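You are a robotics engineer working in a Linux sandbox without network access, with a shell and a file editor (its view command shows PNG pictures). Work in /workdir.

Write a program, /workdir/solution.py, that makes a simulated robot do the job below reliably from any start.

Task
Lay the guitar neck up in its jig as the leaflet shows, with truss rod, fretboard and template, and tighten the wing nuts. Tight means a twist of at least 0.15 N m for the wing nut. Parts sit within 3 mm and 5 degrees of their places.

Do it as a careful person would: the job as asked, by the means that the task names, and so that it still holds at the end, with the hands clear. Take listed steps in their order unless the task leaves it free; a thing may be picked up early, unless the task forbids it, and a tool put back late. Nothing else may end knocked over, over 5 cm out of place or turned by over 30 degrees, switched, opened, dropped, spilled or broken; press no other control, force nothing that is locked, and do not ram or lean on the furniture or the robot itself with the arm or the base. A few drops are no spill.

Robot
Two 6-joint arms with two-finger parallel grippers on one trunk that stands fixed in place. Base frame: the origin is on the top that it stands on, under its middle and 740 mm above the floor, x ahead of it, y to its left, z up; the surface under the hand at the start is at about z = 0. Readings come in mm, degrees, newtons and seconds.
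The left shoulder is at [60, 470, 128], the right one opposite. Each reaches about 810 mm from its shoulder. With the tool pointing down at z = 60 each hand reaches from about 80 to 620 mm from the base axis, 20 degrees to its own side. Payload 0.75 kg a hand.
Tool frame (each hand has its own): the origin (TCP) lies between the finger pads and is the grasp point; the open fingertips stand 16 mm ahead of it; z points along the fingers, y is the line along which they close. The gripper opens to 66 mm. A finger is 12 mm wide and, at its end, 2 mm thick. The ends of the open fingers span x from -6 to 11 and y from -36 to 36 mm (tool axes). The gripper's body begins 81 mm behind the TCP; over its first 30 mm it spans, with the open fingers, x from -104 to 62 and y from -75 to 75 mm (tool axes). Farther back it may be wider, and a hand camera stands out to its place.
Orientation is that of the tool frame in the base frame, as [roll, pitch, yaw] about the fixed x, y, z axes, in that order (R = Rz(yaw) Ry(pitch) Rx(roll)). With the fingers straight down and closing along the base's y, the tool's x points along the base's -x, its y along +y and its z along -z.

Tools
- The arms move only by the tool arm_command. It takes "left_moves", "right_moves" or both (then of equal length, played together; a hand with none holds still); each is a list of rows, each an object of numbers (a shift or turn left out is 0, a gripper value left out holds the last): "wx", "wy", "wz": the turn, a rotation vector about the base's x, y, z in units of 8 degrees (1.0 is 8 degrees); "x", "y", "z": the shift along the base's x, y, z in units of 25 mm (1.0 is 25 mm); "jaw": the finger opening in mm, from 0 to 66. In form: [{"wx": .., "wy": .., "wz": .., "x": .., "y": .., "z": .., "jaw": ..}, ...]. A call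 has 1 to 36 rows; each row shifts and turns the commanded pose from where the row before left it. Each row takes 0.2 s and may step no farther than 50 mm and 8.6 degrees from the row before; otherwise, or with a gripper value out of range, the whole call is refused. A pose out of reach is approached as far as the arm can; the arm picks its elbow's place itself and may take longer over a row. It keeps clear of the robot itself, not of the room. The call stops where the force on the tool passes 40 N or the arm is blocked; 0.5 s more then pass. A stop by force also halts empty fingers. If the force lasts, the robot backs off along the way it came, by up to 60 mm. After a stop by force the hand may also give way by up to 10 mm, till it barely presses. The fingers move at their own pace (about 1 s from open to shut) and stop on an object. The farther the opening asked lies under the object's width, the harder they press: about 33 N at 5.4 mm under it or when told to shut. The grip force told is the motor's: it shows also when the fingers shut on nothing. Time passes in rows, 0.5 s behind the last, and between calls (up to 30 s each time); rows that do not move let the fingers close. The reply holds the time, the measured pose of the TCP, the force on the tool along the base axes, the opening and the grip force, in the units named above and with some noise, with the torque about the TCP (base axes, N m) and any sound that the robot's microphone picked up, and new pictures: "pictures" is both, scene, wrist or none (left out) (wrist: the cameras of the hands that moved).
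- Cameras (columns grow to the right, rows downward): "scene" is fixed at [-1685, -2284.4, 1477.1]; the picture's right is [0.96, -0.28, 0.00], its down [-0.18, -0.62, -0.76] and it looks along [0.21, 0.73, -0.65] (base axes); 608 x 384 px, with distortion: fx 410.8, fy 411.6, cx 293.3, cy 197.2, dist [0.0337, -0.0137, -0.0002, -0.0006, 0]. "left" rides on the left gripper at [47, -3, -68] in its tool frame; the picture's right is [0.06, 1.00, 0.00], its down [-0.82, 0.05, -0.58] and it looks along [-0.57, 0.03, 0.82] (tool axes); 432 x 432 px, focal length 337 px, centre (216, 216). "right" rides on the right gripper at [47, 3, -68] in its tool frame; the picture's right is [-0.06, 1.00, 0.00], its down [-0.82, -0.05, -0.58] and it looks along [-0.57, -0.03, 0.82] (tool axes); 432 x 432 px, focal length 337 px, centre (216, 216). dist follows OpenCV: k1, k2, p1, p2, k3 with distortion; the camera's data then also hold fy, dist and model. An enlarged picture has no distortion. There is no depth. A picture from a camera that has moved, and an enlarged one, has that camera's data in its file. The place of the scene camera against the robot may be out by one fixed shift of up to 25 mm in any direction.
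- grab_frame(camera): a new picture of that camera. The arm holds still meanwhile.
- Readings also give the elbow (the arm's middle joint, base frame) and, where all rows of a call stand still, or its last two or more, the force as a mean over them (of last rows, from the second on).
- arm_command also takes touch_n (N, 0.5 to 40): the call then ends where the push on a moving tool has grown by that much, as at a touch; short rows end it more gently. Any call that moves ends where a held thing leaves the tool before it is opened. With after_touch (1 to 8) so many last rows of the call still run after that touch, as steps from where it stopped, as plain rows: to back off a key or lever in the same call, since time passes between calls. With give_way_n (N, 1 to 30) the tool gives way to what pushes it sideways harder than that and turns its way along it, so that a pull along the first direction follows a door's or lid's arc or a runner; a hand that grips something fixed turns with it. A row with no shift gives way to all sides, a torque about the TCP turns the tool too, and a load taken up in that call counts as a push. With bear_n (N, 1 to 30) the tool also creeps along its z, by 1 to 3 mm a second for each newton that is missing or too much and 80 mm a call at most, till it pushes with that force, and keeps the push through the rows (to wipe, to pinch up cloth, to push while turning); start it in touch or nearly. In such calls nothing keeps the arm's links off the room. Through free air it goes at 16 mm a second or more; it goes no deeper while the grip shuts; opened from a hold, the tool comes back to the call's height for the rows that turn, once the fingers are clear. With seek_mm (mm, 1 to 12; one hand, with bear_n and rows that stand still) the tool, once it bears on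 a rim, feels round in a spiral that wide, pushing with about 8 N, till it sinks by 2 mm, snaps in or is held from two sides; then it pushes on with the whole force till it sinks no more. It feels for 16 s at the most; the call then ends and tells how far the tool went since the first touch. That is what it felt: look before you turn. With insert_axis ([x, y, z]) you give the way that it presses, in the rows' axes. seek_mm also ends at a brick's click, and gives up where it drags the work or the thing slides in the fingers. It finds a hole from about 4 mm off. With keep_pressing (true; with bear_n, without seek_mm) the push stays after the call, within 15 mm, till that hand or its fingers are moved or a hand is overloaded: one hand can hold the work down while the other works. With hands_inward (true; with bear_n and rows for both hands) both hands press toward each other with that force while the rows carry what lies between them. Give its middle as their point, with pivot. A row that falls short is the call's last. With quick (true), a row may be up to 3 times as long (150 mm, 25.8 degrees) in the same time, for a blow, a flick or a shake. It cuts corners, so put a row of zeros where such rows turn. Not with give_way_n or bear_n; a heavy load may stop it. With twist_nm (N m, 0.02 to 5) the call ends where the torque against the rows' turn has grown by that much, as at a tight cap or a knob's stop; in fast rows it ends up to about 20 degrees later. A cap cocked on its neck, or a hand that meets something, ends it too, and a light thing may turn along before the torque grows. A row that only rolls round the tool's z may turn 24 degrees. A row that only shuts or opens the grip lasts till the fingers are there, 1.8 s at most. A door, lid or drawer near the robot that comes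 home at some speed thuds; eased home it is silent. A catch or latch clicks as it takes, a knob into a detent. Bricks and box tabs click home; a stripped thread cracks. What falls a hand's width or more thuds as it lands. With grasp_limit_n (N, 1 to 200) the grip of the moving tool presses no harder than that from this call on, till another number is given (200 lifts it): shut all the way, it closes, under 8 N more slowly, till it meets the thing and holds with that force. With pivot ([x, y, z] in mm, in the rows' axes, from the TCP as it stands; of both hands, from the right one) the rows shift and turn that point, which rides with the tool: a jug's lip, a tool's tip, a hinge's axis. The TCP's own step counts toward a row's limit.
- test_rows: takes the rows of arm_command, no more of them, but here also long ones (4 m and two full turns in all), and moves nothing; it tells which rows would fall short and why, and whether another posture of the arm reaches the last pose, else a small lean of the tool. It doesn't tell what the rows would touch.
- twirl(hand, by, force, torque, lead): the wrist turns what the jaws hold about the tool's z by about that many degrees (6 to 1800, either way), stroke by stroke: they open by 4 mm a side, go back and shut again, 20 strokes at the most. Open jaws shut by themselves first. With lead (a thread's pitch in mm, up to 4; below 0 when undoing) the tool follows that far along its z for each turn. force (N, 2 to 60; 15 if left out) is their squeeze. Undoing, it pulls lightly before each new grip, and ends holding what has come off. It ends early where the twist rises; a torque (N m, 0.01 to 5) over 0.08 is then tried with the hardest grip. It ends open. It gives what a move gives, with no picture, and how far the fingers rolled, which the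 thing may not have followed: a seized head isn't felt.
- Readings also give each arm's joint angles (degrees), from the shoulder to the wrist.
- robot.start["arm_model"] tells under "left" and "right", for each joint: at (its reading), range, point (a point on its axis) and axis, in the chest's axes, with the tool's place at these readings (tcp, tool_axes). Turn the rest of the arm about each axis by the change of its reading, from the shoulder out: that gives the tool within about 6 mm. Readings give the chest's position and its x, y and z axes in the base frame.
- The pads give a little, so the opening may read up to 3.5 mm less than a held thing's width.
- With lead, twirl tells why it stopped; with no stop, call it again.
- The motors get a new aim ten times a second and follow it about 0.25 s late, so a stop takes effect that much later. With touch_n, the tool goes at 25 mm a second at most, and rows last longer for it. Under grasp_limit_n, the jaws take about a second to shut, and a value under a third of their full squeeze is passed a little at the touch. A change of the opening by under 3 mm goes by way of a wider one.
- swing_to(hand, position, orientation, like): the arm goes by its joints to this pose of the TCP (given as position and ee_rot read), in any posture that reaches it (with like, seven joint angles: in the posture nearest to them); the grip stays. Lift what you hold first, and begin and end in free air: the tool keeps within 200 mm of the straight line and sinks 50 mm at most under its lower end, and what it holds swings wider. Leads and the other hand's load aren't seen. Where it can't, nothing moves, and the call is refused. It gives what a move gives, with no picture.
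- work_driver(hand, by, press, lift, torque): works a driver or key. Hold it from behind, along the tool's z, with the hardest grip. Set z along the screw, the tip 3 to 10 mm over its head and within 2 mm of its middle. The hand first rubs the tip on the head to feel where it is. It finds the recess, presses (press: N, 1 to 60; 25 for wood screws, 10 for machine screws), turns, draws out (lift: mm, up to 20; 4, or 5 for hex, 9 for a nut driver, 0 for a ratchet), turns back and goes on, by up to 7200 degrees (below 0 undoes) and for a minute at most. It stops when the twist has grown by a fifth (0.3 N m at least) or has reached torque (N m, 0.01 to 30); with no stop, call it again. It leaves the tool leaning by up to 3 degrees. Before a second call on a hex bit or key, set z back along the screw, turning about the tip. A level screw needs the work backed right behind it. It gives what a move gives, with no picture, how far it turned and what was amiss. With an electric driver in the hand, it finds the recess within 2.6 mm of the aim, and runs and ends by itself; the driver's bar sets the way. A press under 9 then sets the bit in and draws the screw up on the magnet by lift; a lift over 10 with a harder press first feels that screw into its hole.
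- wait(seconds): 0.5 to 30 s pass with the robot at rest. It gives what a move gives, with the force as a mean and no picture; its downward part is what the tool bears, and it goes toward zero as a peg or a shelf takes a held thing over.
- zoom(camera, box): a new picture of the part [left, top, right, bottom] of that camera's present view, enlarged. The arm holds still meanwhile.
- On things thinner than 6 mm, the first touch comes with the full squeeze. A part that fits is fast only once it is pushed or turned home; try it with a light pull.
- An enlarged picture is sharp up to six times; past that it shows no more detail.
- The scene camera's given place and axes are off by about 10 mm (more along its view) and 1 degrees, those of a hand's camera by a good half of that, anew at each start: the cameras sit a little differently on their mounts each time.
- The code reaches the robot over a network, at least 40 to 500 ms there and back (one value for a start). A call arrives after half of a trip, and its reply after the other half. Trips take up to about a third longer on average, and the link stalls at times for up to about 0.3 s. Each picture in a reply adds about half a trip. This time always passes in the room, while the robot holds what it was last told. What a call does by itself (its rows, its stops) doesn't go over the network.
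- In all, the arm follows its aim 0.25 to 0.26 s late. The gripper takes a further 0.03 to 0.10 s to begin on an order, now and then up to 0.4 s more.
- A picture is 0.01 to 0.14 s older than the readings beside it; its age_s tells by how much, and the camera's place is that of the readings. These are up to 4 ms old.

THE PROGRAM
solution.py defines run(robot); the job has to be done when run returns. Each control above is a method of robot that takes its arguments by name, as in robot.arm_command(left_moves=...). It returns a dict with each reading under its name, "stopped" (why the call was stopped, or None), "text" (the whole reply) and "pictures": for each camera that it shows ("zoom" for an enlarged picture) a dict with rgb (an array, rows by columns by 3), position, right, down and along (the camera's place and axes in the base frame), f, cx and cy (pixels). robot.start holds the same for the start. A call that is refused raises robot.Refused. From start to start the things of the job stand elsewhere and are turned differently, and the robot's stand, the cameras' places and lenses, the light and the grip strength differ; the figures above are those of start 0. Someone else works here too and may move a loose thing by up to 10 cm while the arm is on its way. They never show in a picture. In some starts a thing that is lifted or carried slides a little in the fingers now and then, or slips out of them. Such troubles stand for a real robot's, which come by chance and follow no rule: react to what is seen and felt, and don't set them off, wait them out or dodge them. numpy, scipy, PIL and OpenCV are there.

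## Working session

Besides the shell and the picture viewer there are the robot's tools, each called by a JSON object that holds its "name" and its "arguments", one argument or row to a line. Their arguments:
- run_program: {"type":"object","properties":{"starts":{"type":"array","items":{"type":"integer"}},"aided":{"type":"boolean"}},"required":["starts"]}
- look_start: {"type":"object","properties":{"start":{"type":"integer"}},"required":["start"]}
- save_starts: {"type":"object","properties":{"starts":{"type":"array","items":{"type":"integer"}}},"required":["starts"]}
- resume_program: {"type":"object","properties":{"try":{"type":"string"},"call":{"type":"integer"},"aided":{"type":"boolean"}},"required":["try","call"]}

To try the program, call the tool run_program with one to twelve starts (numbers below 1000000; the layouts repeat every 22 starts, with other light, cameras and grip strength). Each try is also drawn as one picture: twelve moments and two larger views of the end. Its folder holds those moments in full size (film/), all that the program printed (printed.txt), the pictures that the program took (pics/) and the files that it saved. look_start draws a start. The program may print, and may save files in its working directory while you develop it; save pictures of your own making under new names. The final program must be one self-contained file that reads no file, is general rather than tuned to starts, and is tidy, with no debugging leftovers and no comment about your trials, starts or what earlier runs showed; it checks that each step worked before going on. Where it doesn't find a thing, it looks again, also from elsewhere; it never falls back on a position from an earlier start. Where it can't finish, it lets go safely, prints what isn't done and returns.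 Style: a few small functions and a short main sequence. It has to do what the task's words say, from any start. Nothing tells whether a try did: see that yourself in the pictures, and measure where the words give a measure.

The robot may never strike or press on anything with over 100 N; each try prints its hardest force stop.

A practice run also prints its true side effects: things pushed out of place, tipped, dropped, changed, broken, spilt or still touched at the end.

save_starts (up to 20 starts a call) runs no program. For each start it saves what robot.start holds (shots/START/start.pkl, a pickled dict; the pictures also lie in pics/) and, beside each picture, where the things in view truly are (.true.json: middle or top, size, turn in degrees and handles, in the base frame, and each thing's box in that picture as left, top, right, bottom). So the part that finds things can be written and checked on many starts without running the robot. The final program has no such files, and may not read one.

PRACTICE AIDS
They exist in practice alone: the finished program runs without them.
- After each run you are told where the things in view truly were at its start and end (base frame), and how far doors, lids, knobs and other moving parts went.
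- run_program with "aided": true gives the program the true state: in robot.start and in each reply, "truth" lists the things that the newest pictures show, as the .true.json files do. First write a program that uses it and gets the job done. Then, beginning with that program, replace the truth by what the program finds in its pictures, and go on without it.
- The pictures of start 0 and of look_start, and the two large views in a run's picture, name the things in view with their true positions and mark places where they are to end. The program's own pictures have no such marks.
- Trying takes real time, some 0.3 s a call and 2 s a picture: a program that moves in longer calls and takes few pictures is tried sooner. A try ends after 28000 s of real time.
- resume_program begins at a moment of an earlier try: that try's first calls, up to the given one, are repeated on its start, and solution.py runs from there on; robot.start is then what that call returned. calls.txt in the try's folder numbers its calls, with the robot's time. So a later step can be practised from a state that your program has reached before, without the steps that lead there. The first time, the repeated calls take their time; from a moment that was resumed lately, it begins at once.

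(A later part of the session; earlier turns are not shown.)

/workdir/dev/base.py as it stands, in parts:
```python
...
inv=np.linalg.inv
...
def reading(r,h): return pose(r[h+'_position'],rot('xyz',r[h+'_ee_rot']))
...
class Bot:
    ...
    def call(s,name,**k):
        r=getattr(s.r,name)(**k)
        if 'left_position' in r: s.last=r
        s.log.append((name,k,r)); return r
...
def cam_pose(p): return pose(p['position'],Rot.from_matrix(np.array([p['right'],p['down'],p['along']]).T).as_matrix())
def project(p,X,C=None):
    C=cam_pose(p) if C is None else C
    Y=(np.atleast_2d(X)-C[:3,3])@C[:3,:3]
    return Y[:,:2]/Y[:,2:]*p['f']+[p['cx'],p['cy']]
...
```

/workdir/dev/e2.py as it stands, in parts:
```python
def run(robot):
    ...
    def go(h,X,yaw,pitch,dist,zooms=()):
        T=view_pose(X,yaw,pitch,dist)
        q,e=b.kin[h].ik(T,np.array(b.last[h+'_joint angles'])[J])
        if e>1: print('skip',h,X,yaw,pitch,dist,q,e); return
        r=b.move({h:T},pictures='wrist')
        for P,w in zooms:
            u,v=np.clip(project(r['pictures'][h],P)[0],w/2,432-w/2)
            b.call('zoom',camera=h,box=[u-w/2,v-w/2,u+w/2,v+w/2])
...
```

View /workdir/pics/a.png

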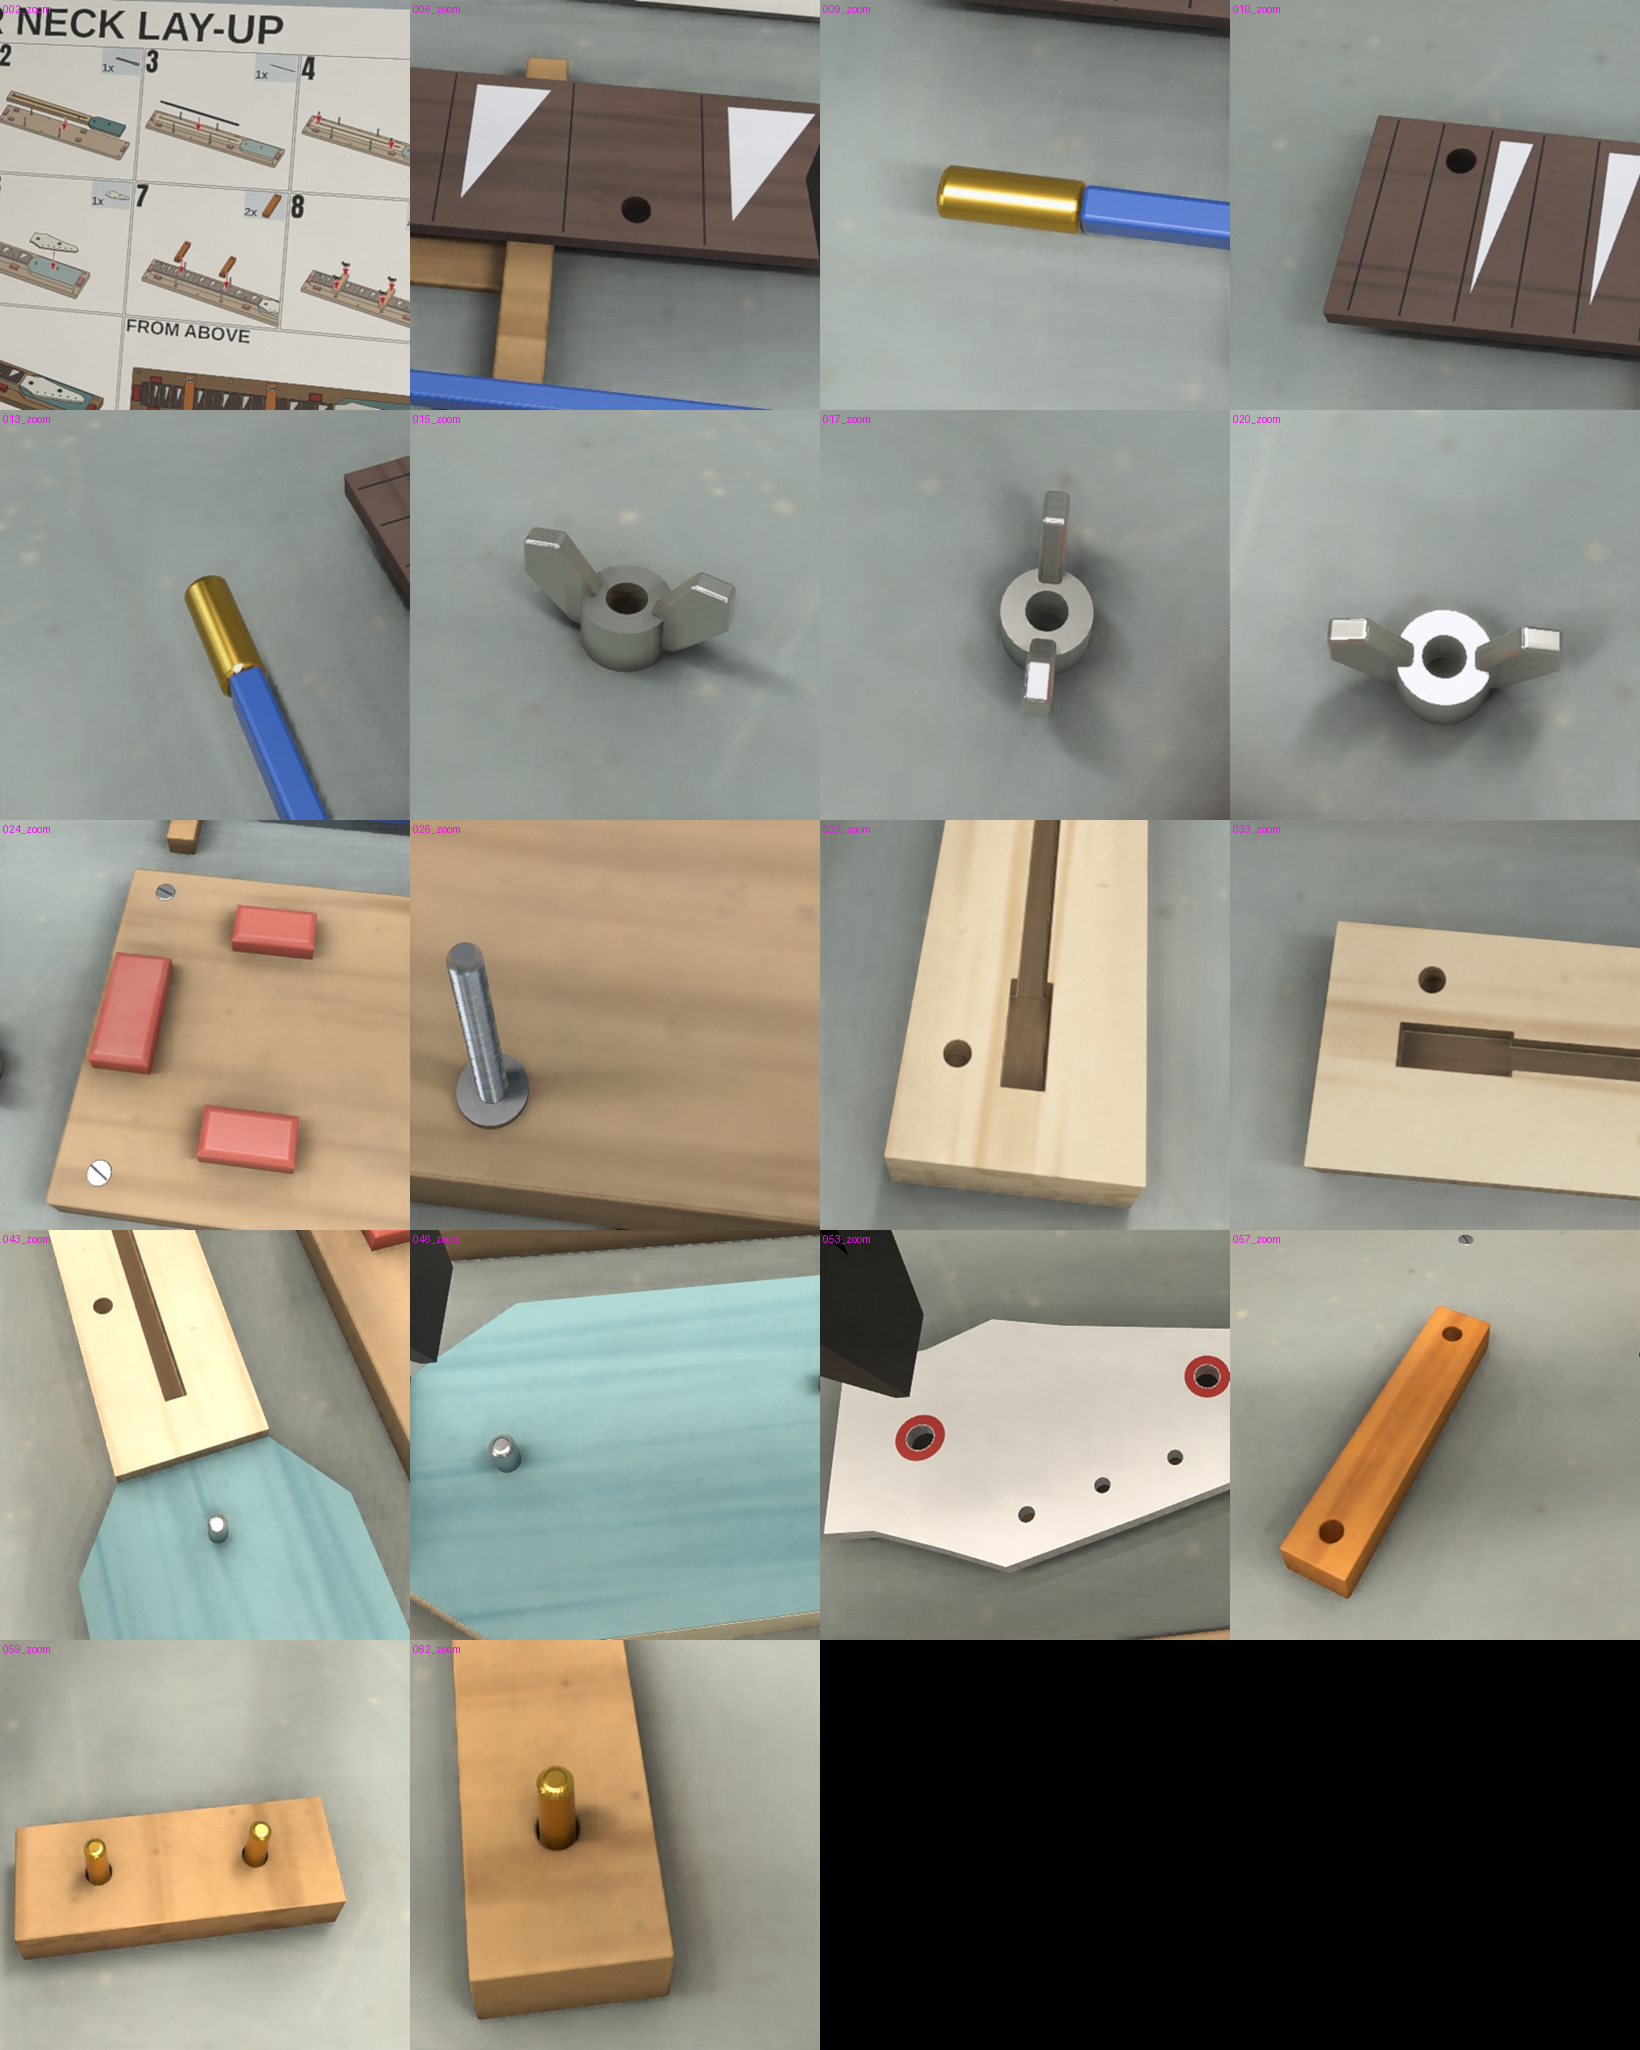

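View /workdir/pics/b.png

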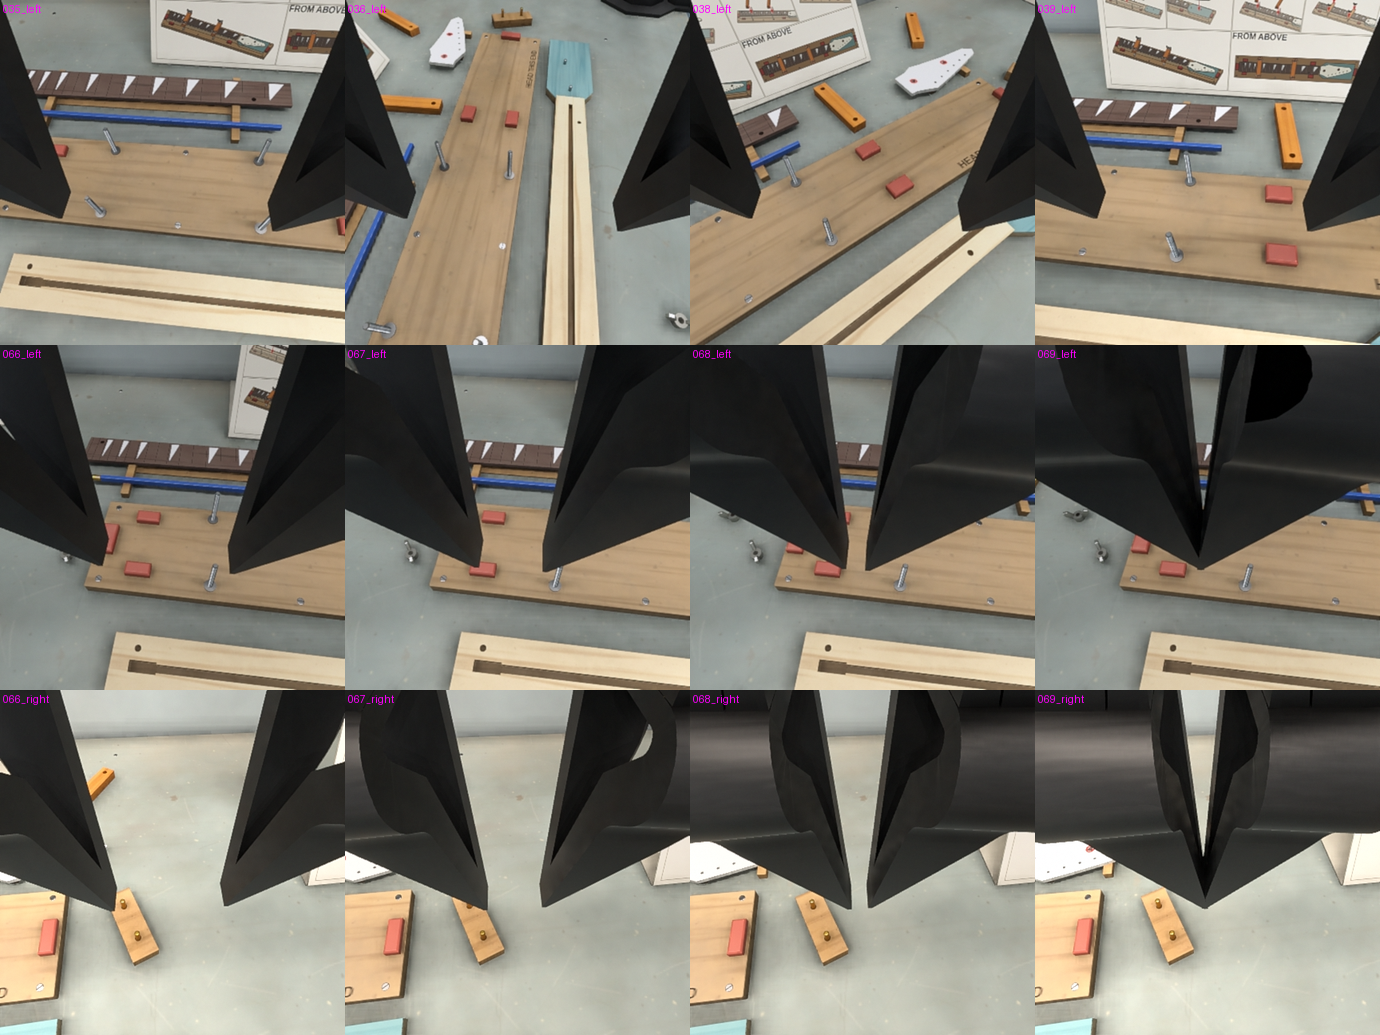

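```bash
cd /workdir/dev; cat > data.py <<'E'
from base import *
import glob
def load(run):
    log=pickle.load(open(f'/workdir/runs/{run}/log.pkl','rb')); out=[]; last=None
    for i,(n,k,r) in enumerate(log):
        if 'left_position' in r: last=r
        for c,p in (r.get('pictures') or {}).items():
            h=k.get('camera') if c=='zoom' else c
            if h=='scene': continue
            out.append(dict(p,hand=h,i=i,zoom=c=='zoom',r=last,C=cam_pose(p)))
    return log,out
def ortho(p,z,x0,x1,y0,y1,s=2,C=None):
    xs=np.arange(x1,x0,-1/s);ys=np.arange(y1,y0,-1/s)
    Y,X=np.meshgrid(ys,xs); P=np.stack([X,Y,np.full_like(X,z)],-1).reshape(-1,3)
    uv=project(p,P,p['C'] if C is None else C).reshape(*X.shape,2).astype(np.float32)-.5
    return cv2.remap(p['rgb'],uv[...,0],uv[...,1],cv2.INTER_CUBIC)
def grid(im,x1,y1,s,st=20):
    im=np.ascontiguousarray(im); o=im.copy()
    for x in range(int(x1//st*st),int(x1-im.shape[0]/s),-st):
        r=int((x1-x)*s); cv2.line(o,(0,r),(im.shape[1],r),(255,0,255),1); cv2.putText(im,str(x),(0,r),0,.35,(255,255,0),1)
    for y in range(int(y1//st*st),int(y1-im.shape[1]/s),-st):
        c=int((y1-y)*s); cv2.line(o,(c,0),(c,im.shape[0]),(255,0,255),1); cv2.putText(im,str(y),(c,10),0,.35,(255,255,0),1)
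    return cv2.addWeighted(im,.75,o,.25,0)
def save(name,im): cv2.imwrite('/workdir/pics/'+name,im[...,::-1])
E
cat > t2.py <<'E'
from data import *
from scipy.optimize import least_squares
log,P=load('006_start0')
print([(k,p['i'],p['hand'][0],'z' if p['zoom'] else '') for k,p in enumerate(P)])
# nominal camera mount
for p in P[:2]: print(inv(reading(p['r'],p['hand']))@p['C'])
for s in (22,44,66):
    l,Q=load(f'006_start{s}')
    for p in Q[:2]: 
        M=inv(reading(p['r'],p['hand']))@p['C']; print(s,p['hand'],M[:3,3],Rot.from_matrix(M[:3,:3]).as_euler('xyz',degrees=True),p['f'],p['cx'],p['cy'])
byi={p['i']:p for p in P}
ims=[grid(ortho(byi[i],14,170,600,y-230,y+230,1.9),600,y+230,1.9,50) for i,y in ((29,400),(33,150),(39,-100),(44,-150))]
save('a.png',np.vstack([np.hstack(ims[:2]),np.hstack(ims[2:])]))
E
python3 t2.py
```

```text
[(0, 0, 'r', ''), (1, 0, 'l', ''), (2, 1, 'l', ''), (3, 2, 'l', 'z'), (4, 3, 'l', ''), (5, 4, 'l', ''), (6, 5, 'l', 'z'), (7, 6, 'l', ''), (8, 7, 'l', ''), (9, 8, 'l', 'z'), (10, 9, 'l', 'z'), (11, 10, 'l', ''), (12, 11, 'l', 'z'), (13, 12, 'l', ''), (14, 13, 'l', 'z'), (15, 14, 'l', ''), (16, 15, 'l', 'z'), (17, 16, 'l', ''), (18, 17, 'l', 'z'), (19, 18, 'l', ''), (20, 19, 'l', ''), (21, 20, 'l', 'z'), (22, 21, 'l', ''), (23, 22, 'l', 'z'), (24, 23, 'l', ''), (25, 24, 'l', ''), (26, 25, 'l', 'z'), (27, 26, 'l', ''), (28, 27, 'l', 'z'), (29, 28, 'l', ''), (30, 29, 'l', ''), (31, 30, 'l', ''), (32, 31, 'l', ''), (33, 32, 'l', ''), (34, 34, 'r', ''), (35, 35, 'r', 'z'), (36, 36, 'r', ''), (37, 37, 'r', 'z'), (38, 38, 'r', ''), (39, 39, 'r', ''), (40, 40, 'r', ''), (41, 41, 'r', ''), (42, 42, 'r', 'z'), (43, 43, 'r', ''), (44, 44, 'r', ''), (45, 45, 'r', 'z'), (46, 46, 'r', ''), (47, 47, 'r', 'z'), (48, 48, 'r', ''), (49, 49, 'r', 'z'), (50,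 50, 'r', ''), (51, 52, 'r', ''), (52, 52, 'l', ''), (53, 53, 'r', ''), (54, 53, 'l', ''), (55, 54, 'r', ''), (56, 54, 'l', ''), (57, 55, 'r', ''), (58, 55, 'l', '')]
[[ -0.06  -0.82  -0.57  46.44]
 [  1.    -0.05  -0.03   2.73]
 [ -0.    -0.58   0.82 -69.21]
 [  0.     0.     0.     1.  ]]
[[  0.06  -0.82  -0.58  46.73]
 [  1.     0.05   0.03  -3.97]
 [ -0.    -0.58   0.82 -67.93]
 [  0.     0.     0.     1.  ]]
22 right [ 47.04   3.41 -69.62] [-35.02   0.05  93.39] 336.8 216.0 216.0
22 left [ 45.72  -2.59 -67.8 ] [-35.    -0.01  86.63] 336.8 216.0 216.0
44 right [ 47.36   3.15 -69.8 ] [-35.13  -0.12  93.41] 336.8 216.0 216.0
44 left [ 46.94  -1.56 -67.79] [-35.15  -0.15  86.59] 336.8 216.0 216.0
66 right [ 46.34   3.   -69.52] [-35.12   0.04  93.47] 336.8 216.0 216.0
66 left [ 45.84  -2.99 -67.92] [-35.13   0.01  86.61] 336.8 216.0 216.0Traceback (most recent call last):
  File "/workdir/dev/t2.py", line 12, in <module>
    ims=[grid(ortho(byi[i],14,170,600,y-230,y+230,1.9),600,y+230,1.9,50) for i,y in ((29,400),(33,150),(39,-100),(44,-150))]
                    ~~~^^^
KeyError: 33
```

View /workdir/pics/a.png

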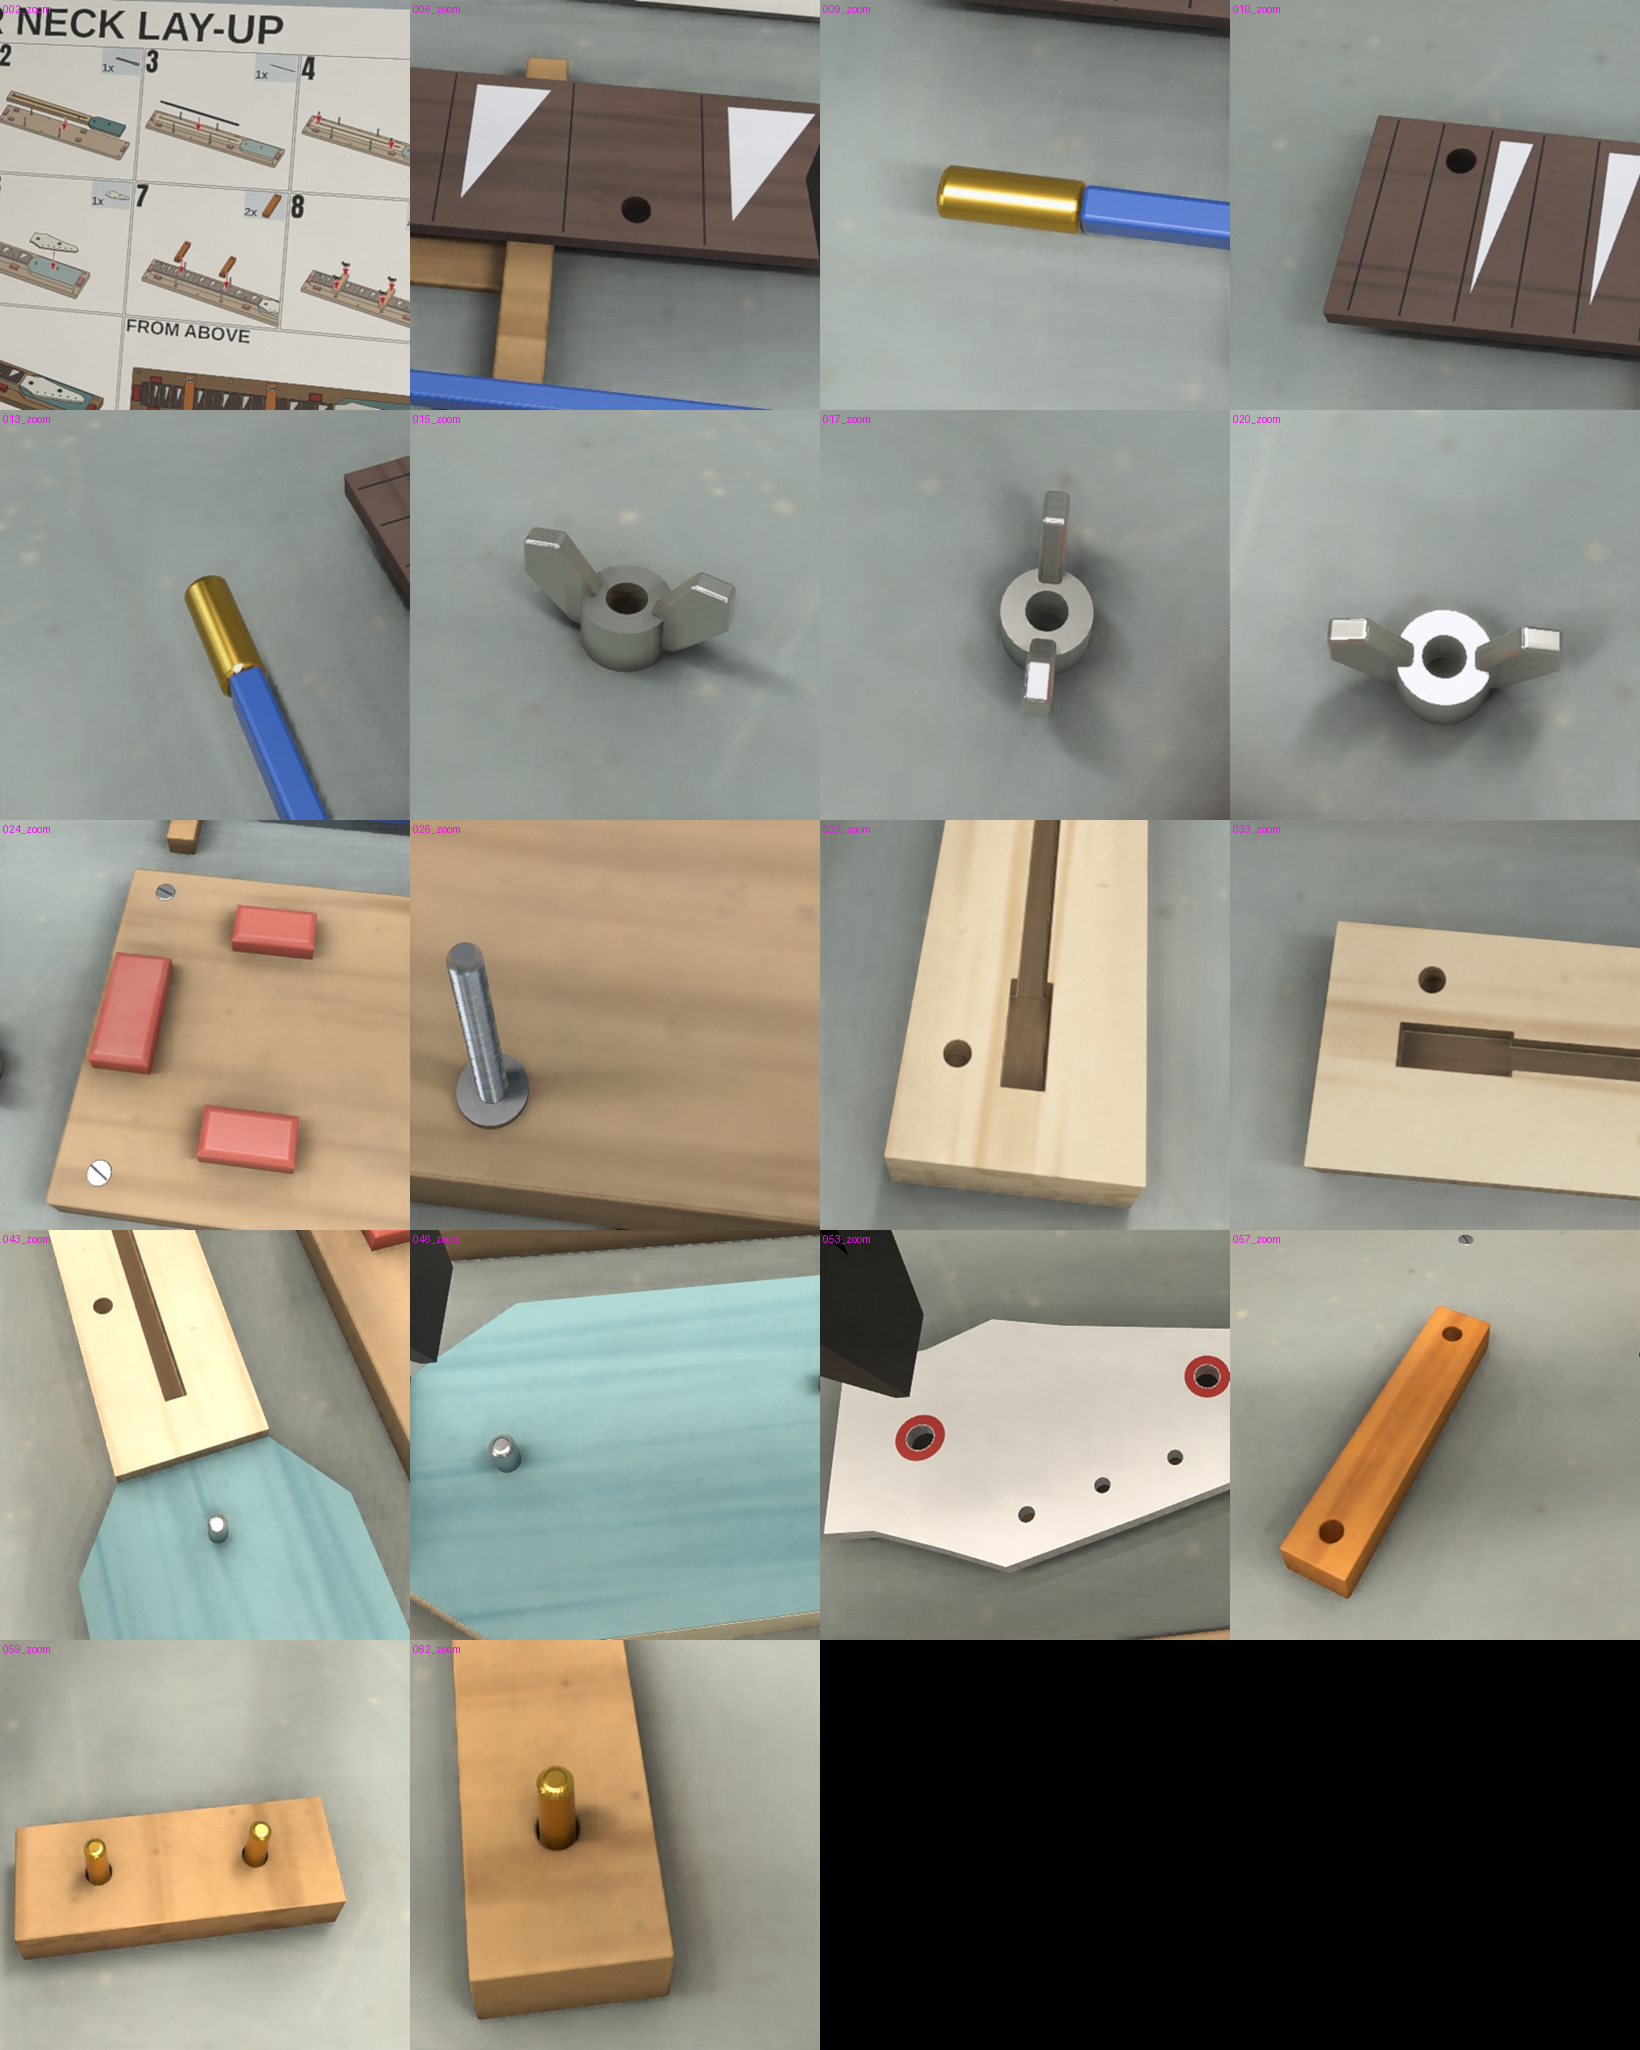

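```bash
cd /workdir/dev; sed -i 's/^print(\[(k.*$//; s/^for p in P\[:2\]: print.*$//; s/for s in (22,44,66)/for s in ()/; s/^byi=.*$/byi=P/' t2.py; python3 t2.py
```

```text
(no output)
```

View /workdir/pics/a.png

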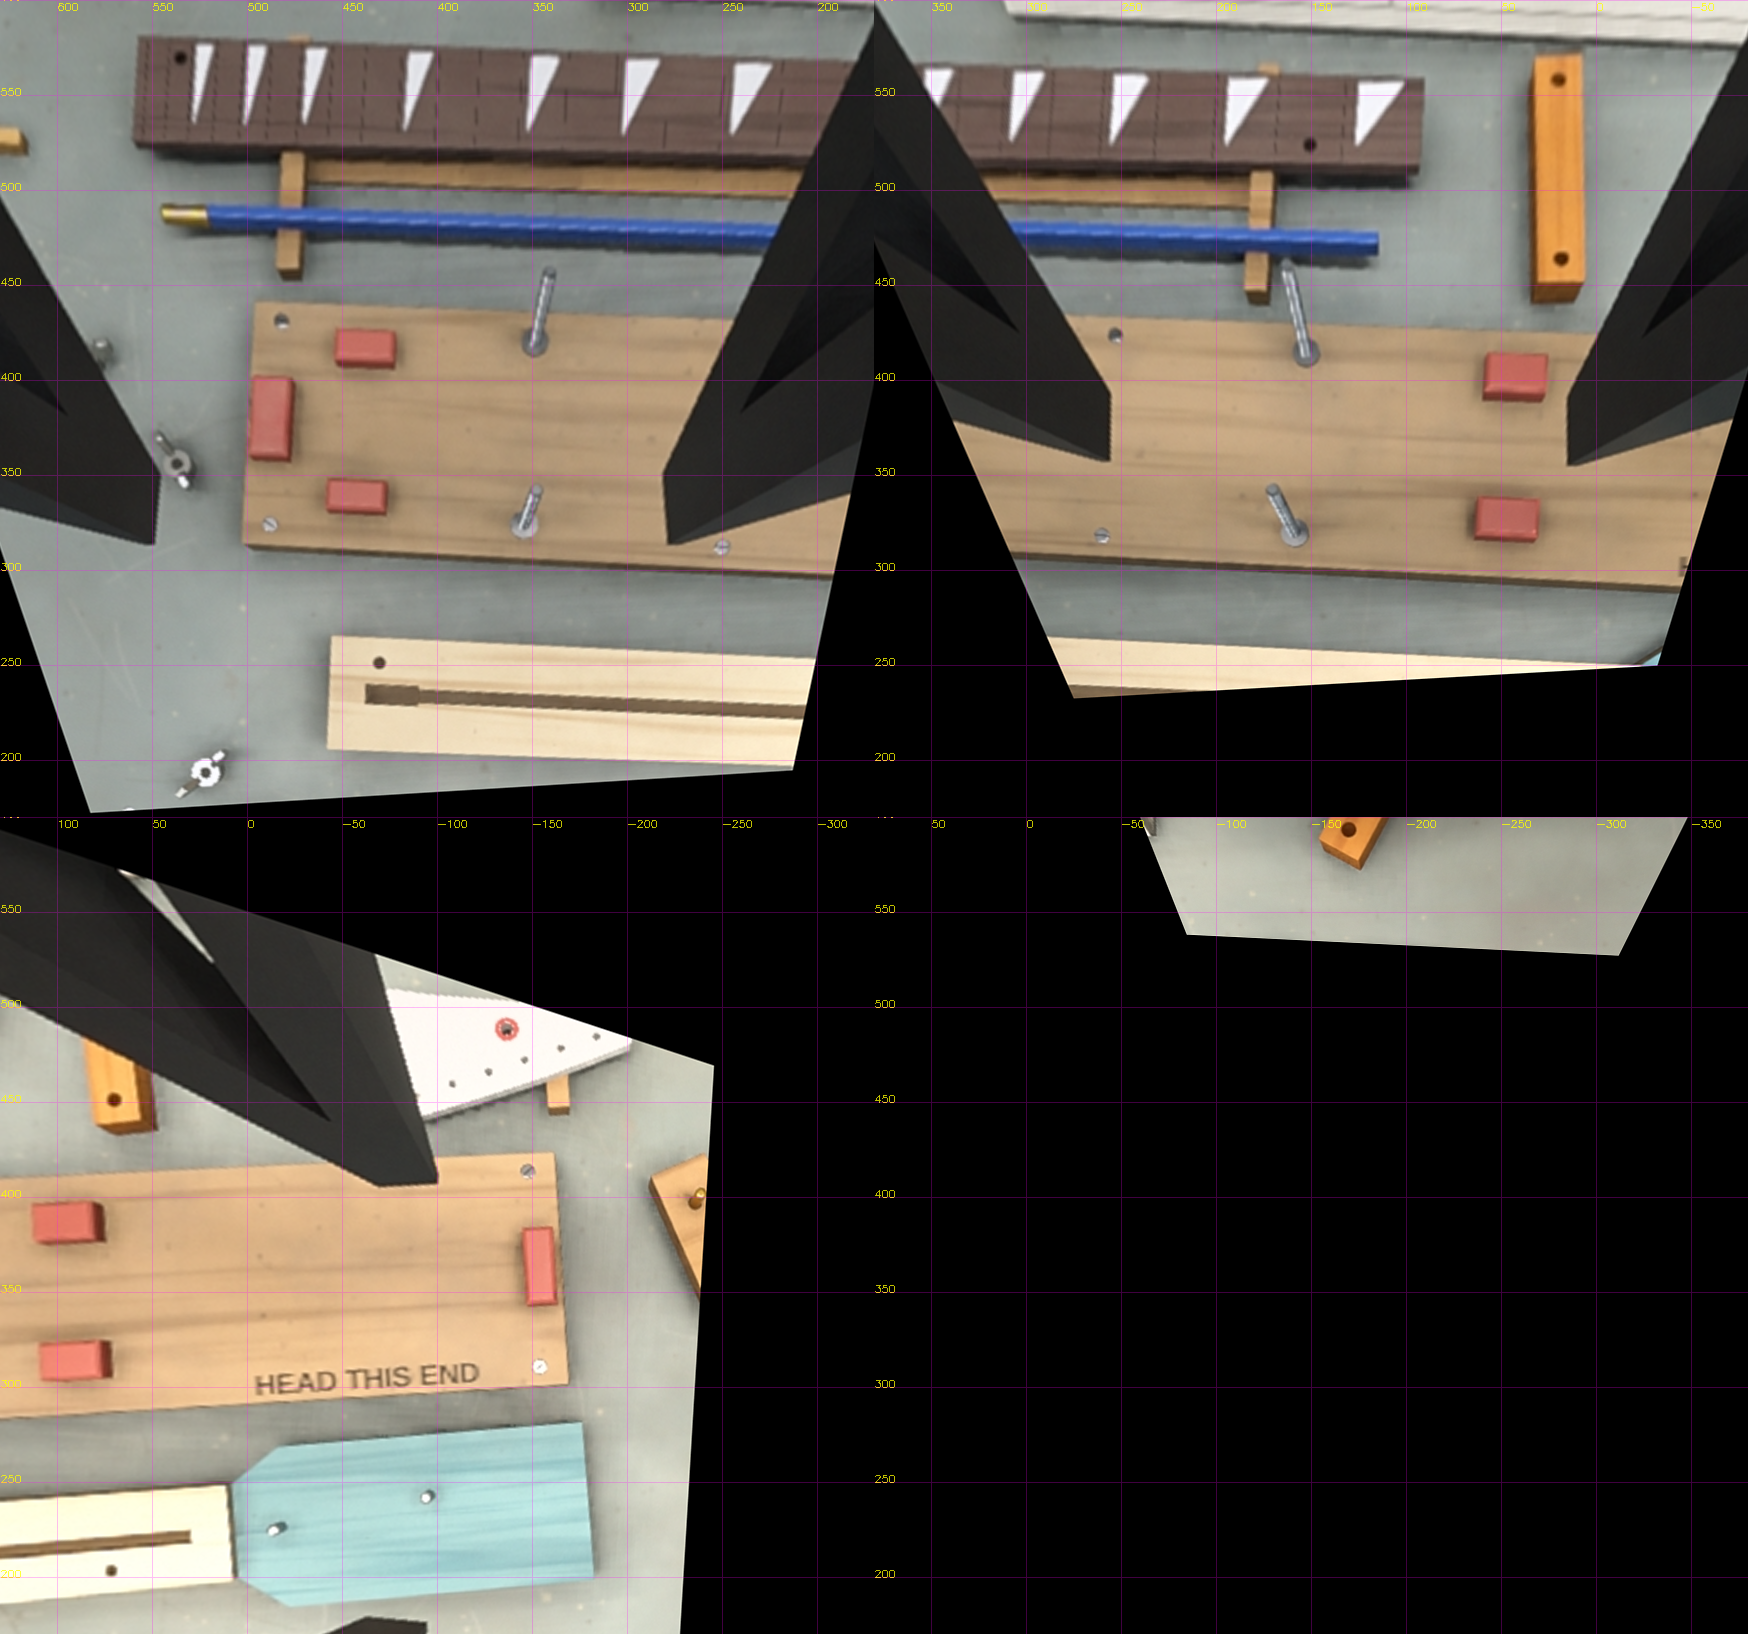

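```bash
cd /workdir/dev; python3 -c "import matplotlib; print(matplotlib.__version__)"; python3 -c "import cv2,scipy,numpy; print(cv2.__version__,scipy.__version__,numpy.__version__)"; cat > t3.py <<'E'
from data import *
tiles=[]
for s in list(range(11)):
    log,P=load(f'005_start{s}')
    for h in('left','right'):
        px=np.concatenate([cv2.blur(p['rgb'].astype(np.float32),(3,3)).reshape(-1,3) for p in P if p['hand']==h])
        px=px[(px.max(1)>60)&(px.max(1)<250)]+4
        a=np.log(px[:,0]/px[:,1]);b=np.log(px[:,2]/px[:,1])
        H,_,_=np.histogram2d(b,a,bins=240,range=[[-1.2,1.2],[-1.2,1.2]])
        Hs=cv2.GaussianBlur(H,(0,0),2); m=Hs.copy(); m[:, 135:]=0; i,j=np.unravel_index(m.argmax(),m.shape)
        g=[np.median(p['rgb'][...,1]) for p in P if p['hand']==h]
        print(s,h,'table chroma',round(j/100-1.2,2),round(i/100-1.2,2),g)
        im=cv2.applyColorMap(np.uint8(np.clip(np.log1p(H)*28,0,255)),cv2.COLORMAP_JET)[...,::-1].copy()
        cv2.line(im,(120,0),(120,240),(255,255,255));cv2.line(im,(0,120),(240,120),(255,255,255))
        tiles.append(im)
save('a.png',np.vstack([np.hstack(tiles[i*6:i*6+6]) for i in range(3)]))
E
python3 t3.py | sed 's/np.float64//g'
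```

```text
4.12.0 1.16.1 2.3.5
0 left table chroma -0.05 -0.04 [(141.0), (135.0), (137.0), (153.0), (137.0)]
0 right table chroma -0.01 -0.08 [(154.0), (192.0), (188.0), (185.0), (193.0)]
1 left table chroma -0.06 0.0 [(131.0), (129.0), (147.0), (151.0), (146.0)]
1 right table chroma -0.05 0.01 [(151.0), (183.0), (190.0), (178.0), (182.0)]
2 left table chroma -0.02 -0.06 [(141.0), (162.0), (164.0), (162.0), (175.0)]
2 right table chroma -0.04 -0.05 [(138.0), (159.0), (146.0), (174.0), (163.0)]
3 left table chroma -0.09 -0.05 [(159.0), (179.0), (182.0), (188.0), (186.0)]
3 right table chroma -0.02 -0.11 [(162.0), (185.0), (165.0), (175.0), (174.0)]
4 left table chroma -0.11 0.03 [(138.0), (130.0), (133.0), (136.0), (143.0)]
4 right table chroma -0.1 0.12 [(148.0), (151.0), (159.0), (167.0), (183.0)]
5 left table chroma -0.09 -0.03 [(141.0), (153.0), (168.0), (149.0), (162.0)]
5 right table chroma -0.1 -0.04 [(114.0), (125.0), (140.0), (148.0), (146.0)]
6 left table chroma -0.06 -0.05 [(145.0), (142.0), (153.0), (143.0), (143.0)]
6 right table chroma -0.08 -0.03 [(138.0), (168.0), (161.0), (150.0), (168.0)]
7 left table chroma 0.05 -0.15 [(176.0), (167.0), (179.0), (166.0), (176.0)]
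7 right table chroma -0.02 -0.09 [(157.0), (162.0), (160.0), (171.0), (173.0)]
8 left table chroma -0.02 -0.04 [(121.0), (142.0), (150.0), (158.0), (154.0)]
8 right table chroma -0.07 -0.02 [(136.0), (147.0), (145.0), (169.0), (175.0)]
9 left table chroma -0.02 -0.11 [(140.0), (154.0), (181.0), (179.0), (173.0)]
9 right table chroma -0.06 -0.09 [(158.0), (136.0), (142.0), (166.0), (152.0)]
10 left table chroma -0.04 -0.07 [(163.0), (161.0), (153.0), (179.0), (174.0)]
10 right table chroma -0.03 -0.06 [(180.0), (167.0), (162.0), (185.0), (200.0)]Traceback (most recent call last):
  File "<string>", line 1, in <module>
    import matplotlib; print(matplotlib.__version__)
    ^^^^^^^^^^^^^^^^^
ModuleNotFoundError: No module named 'matplotlib'
```

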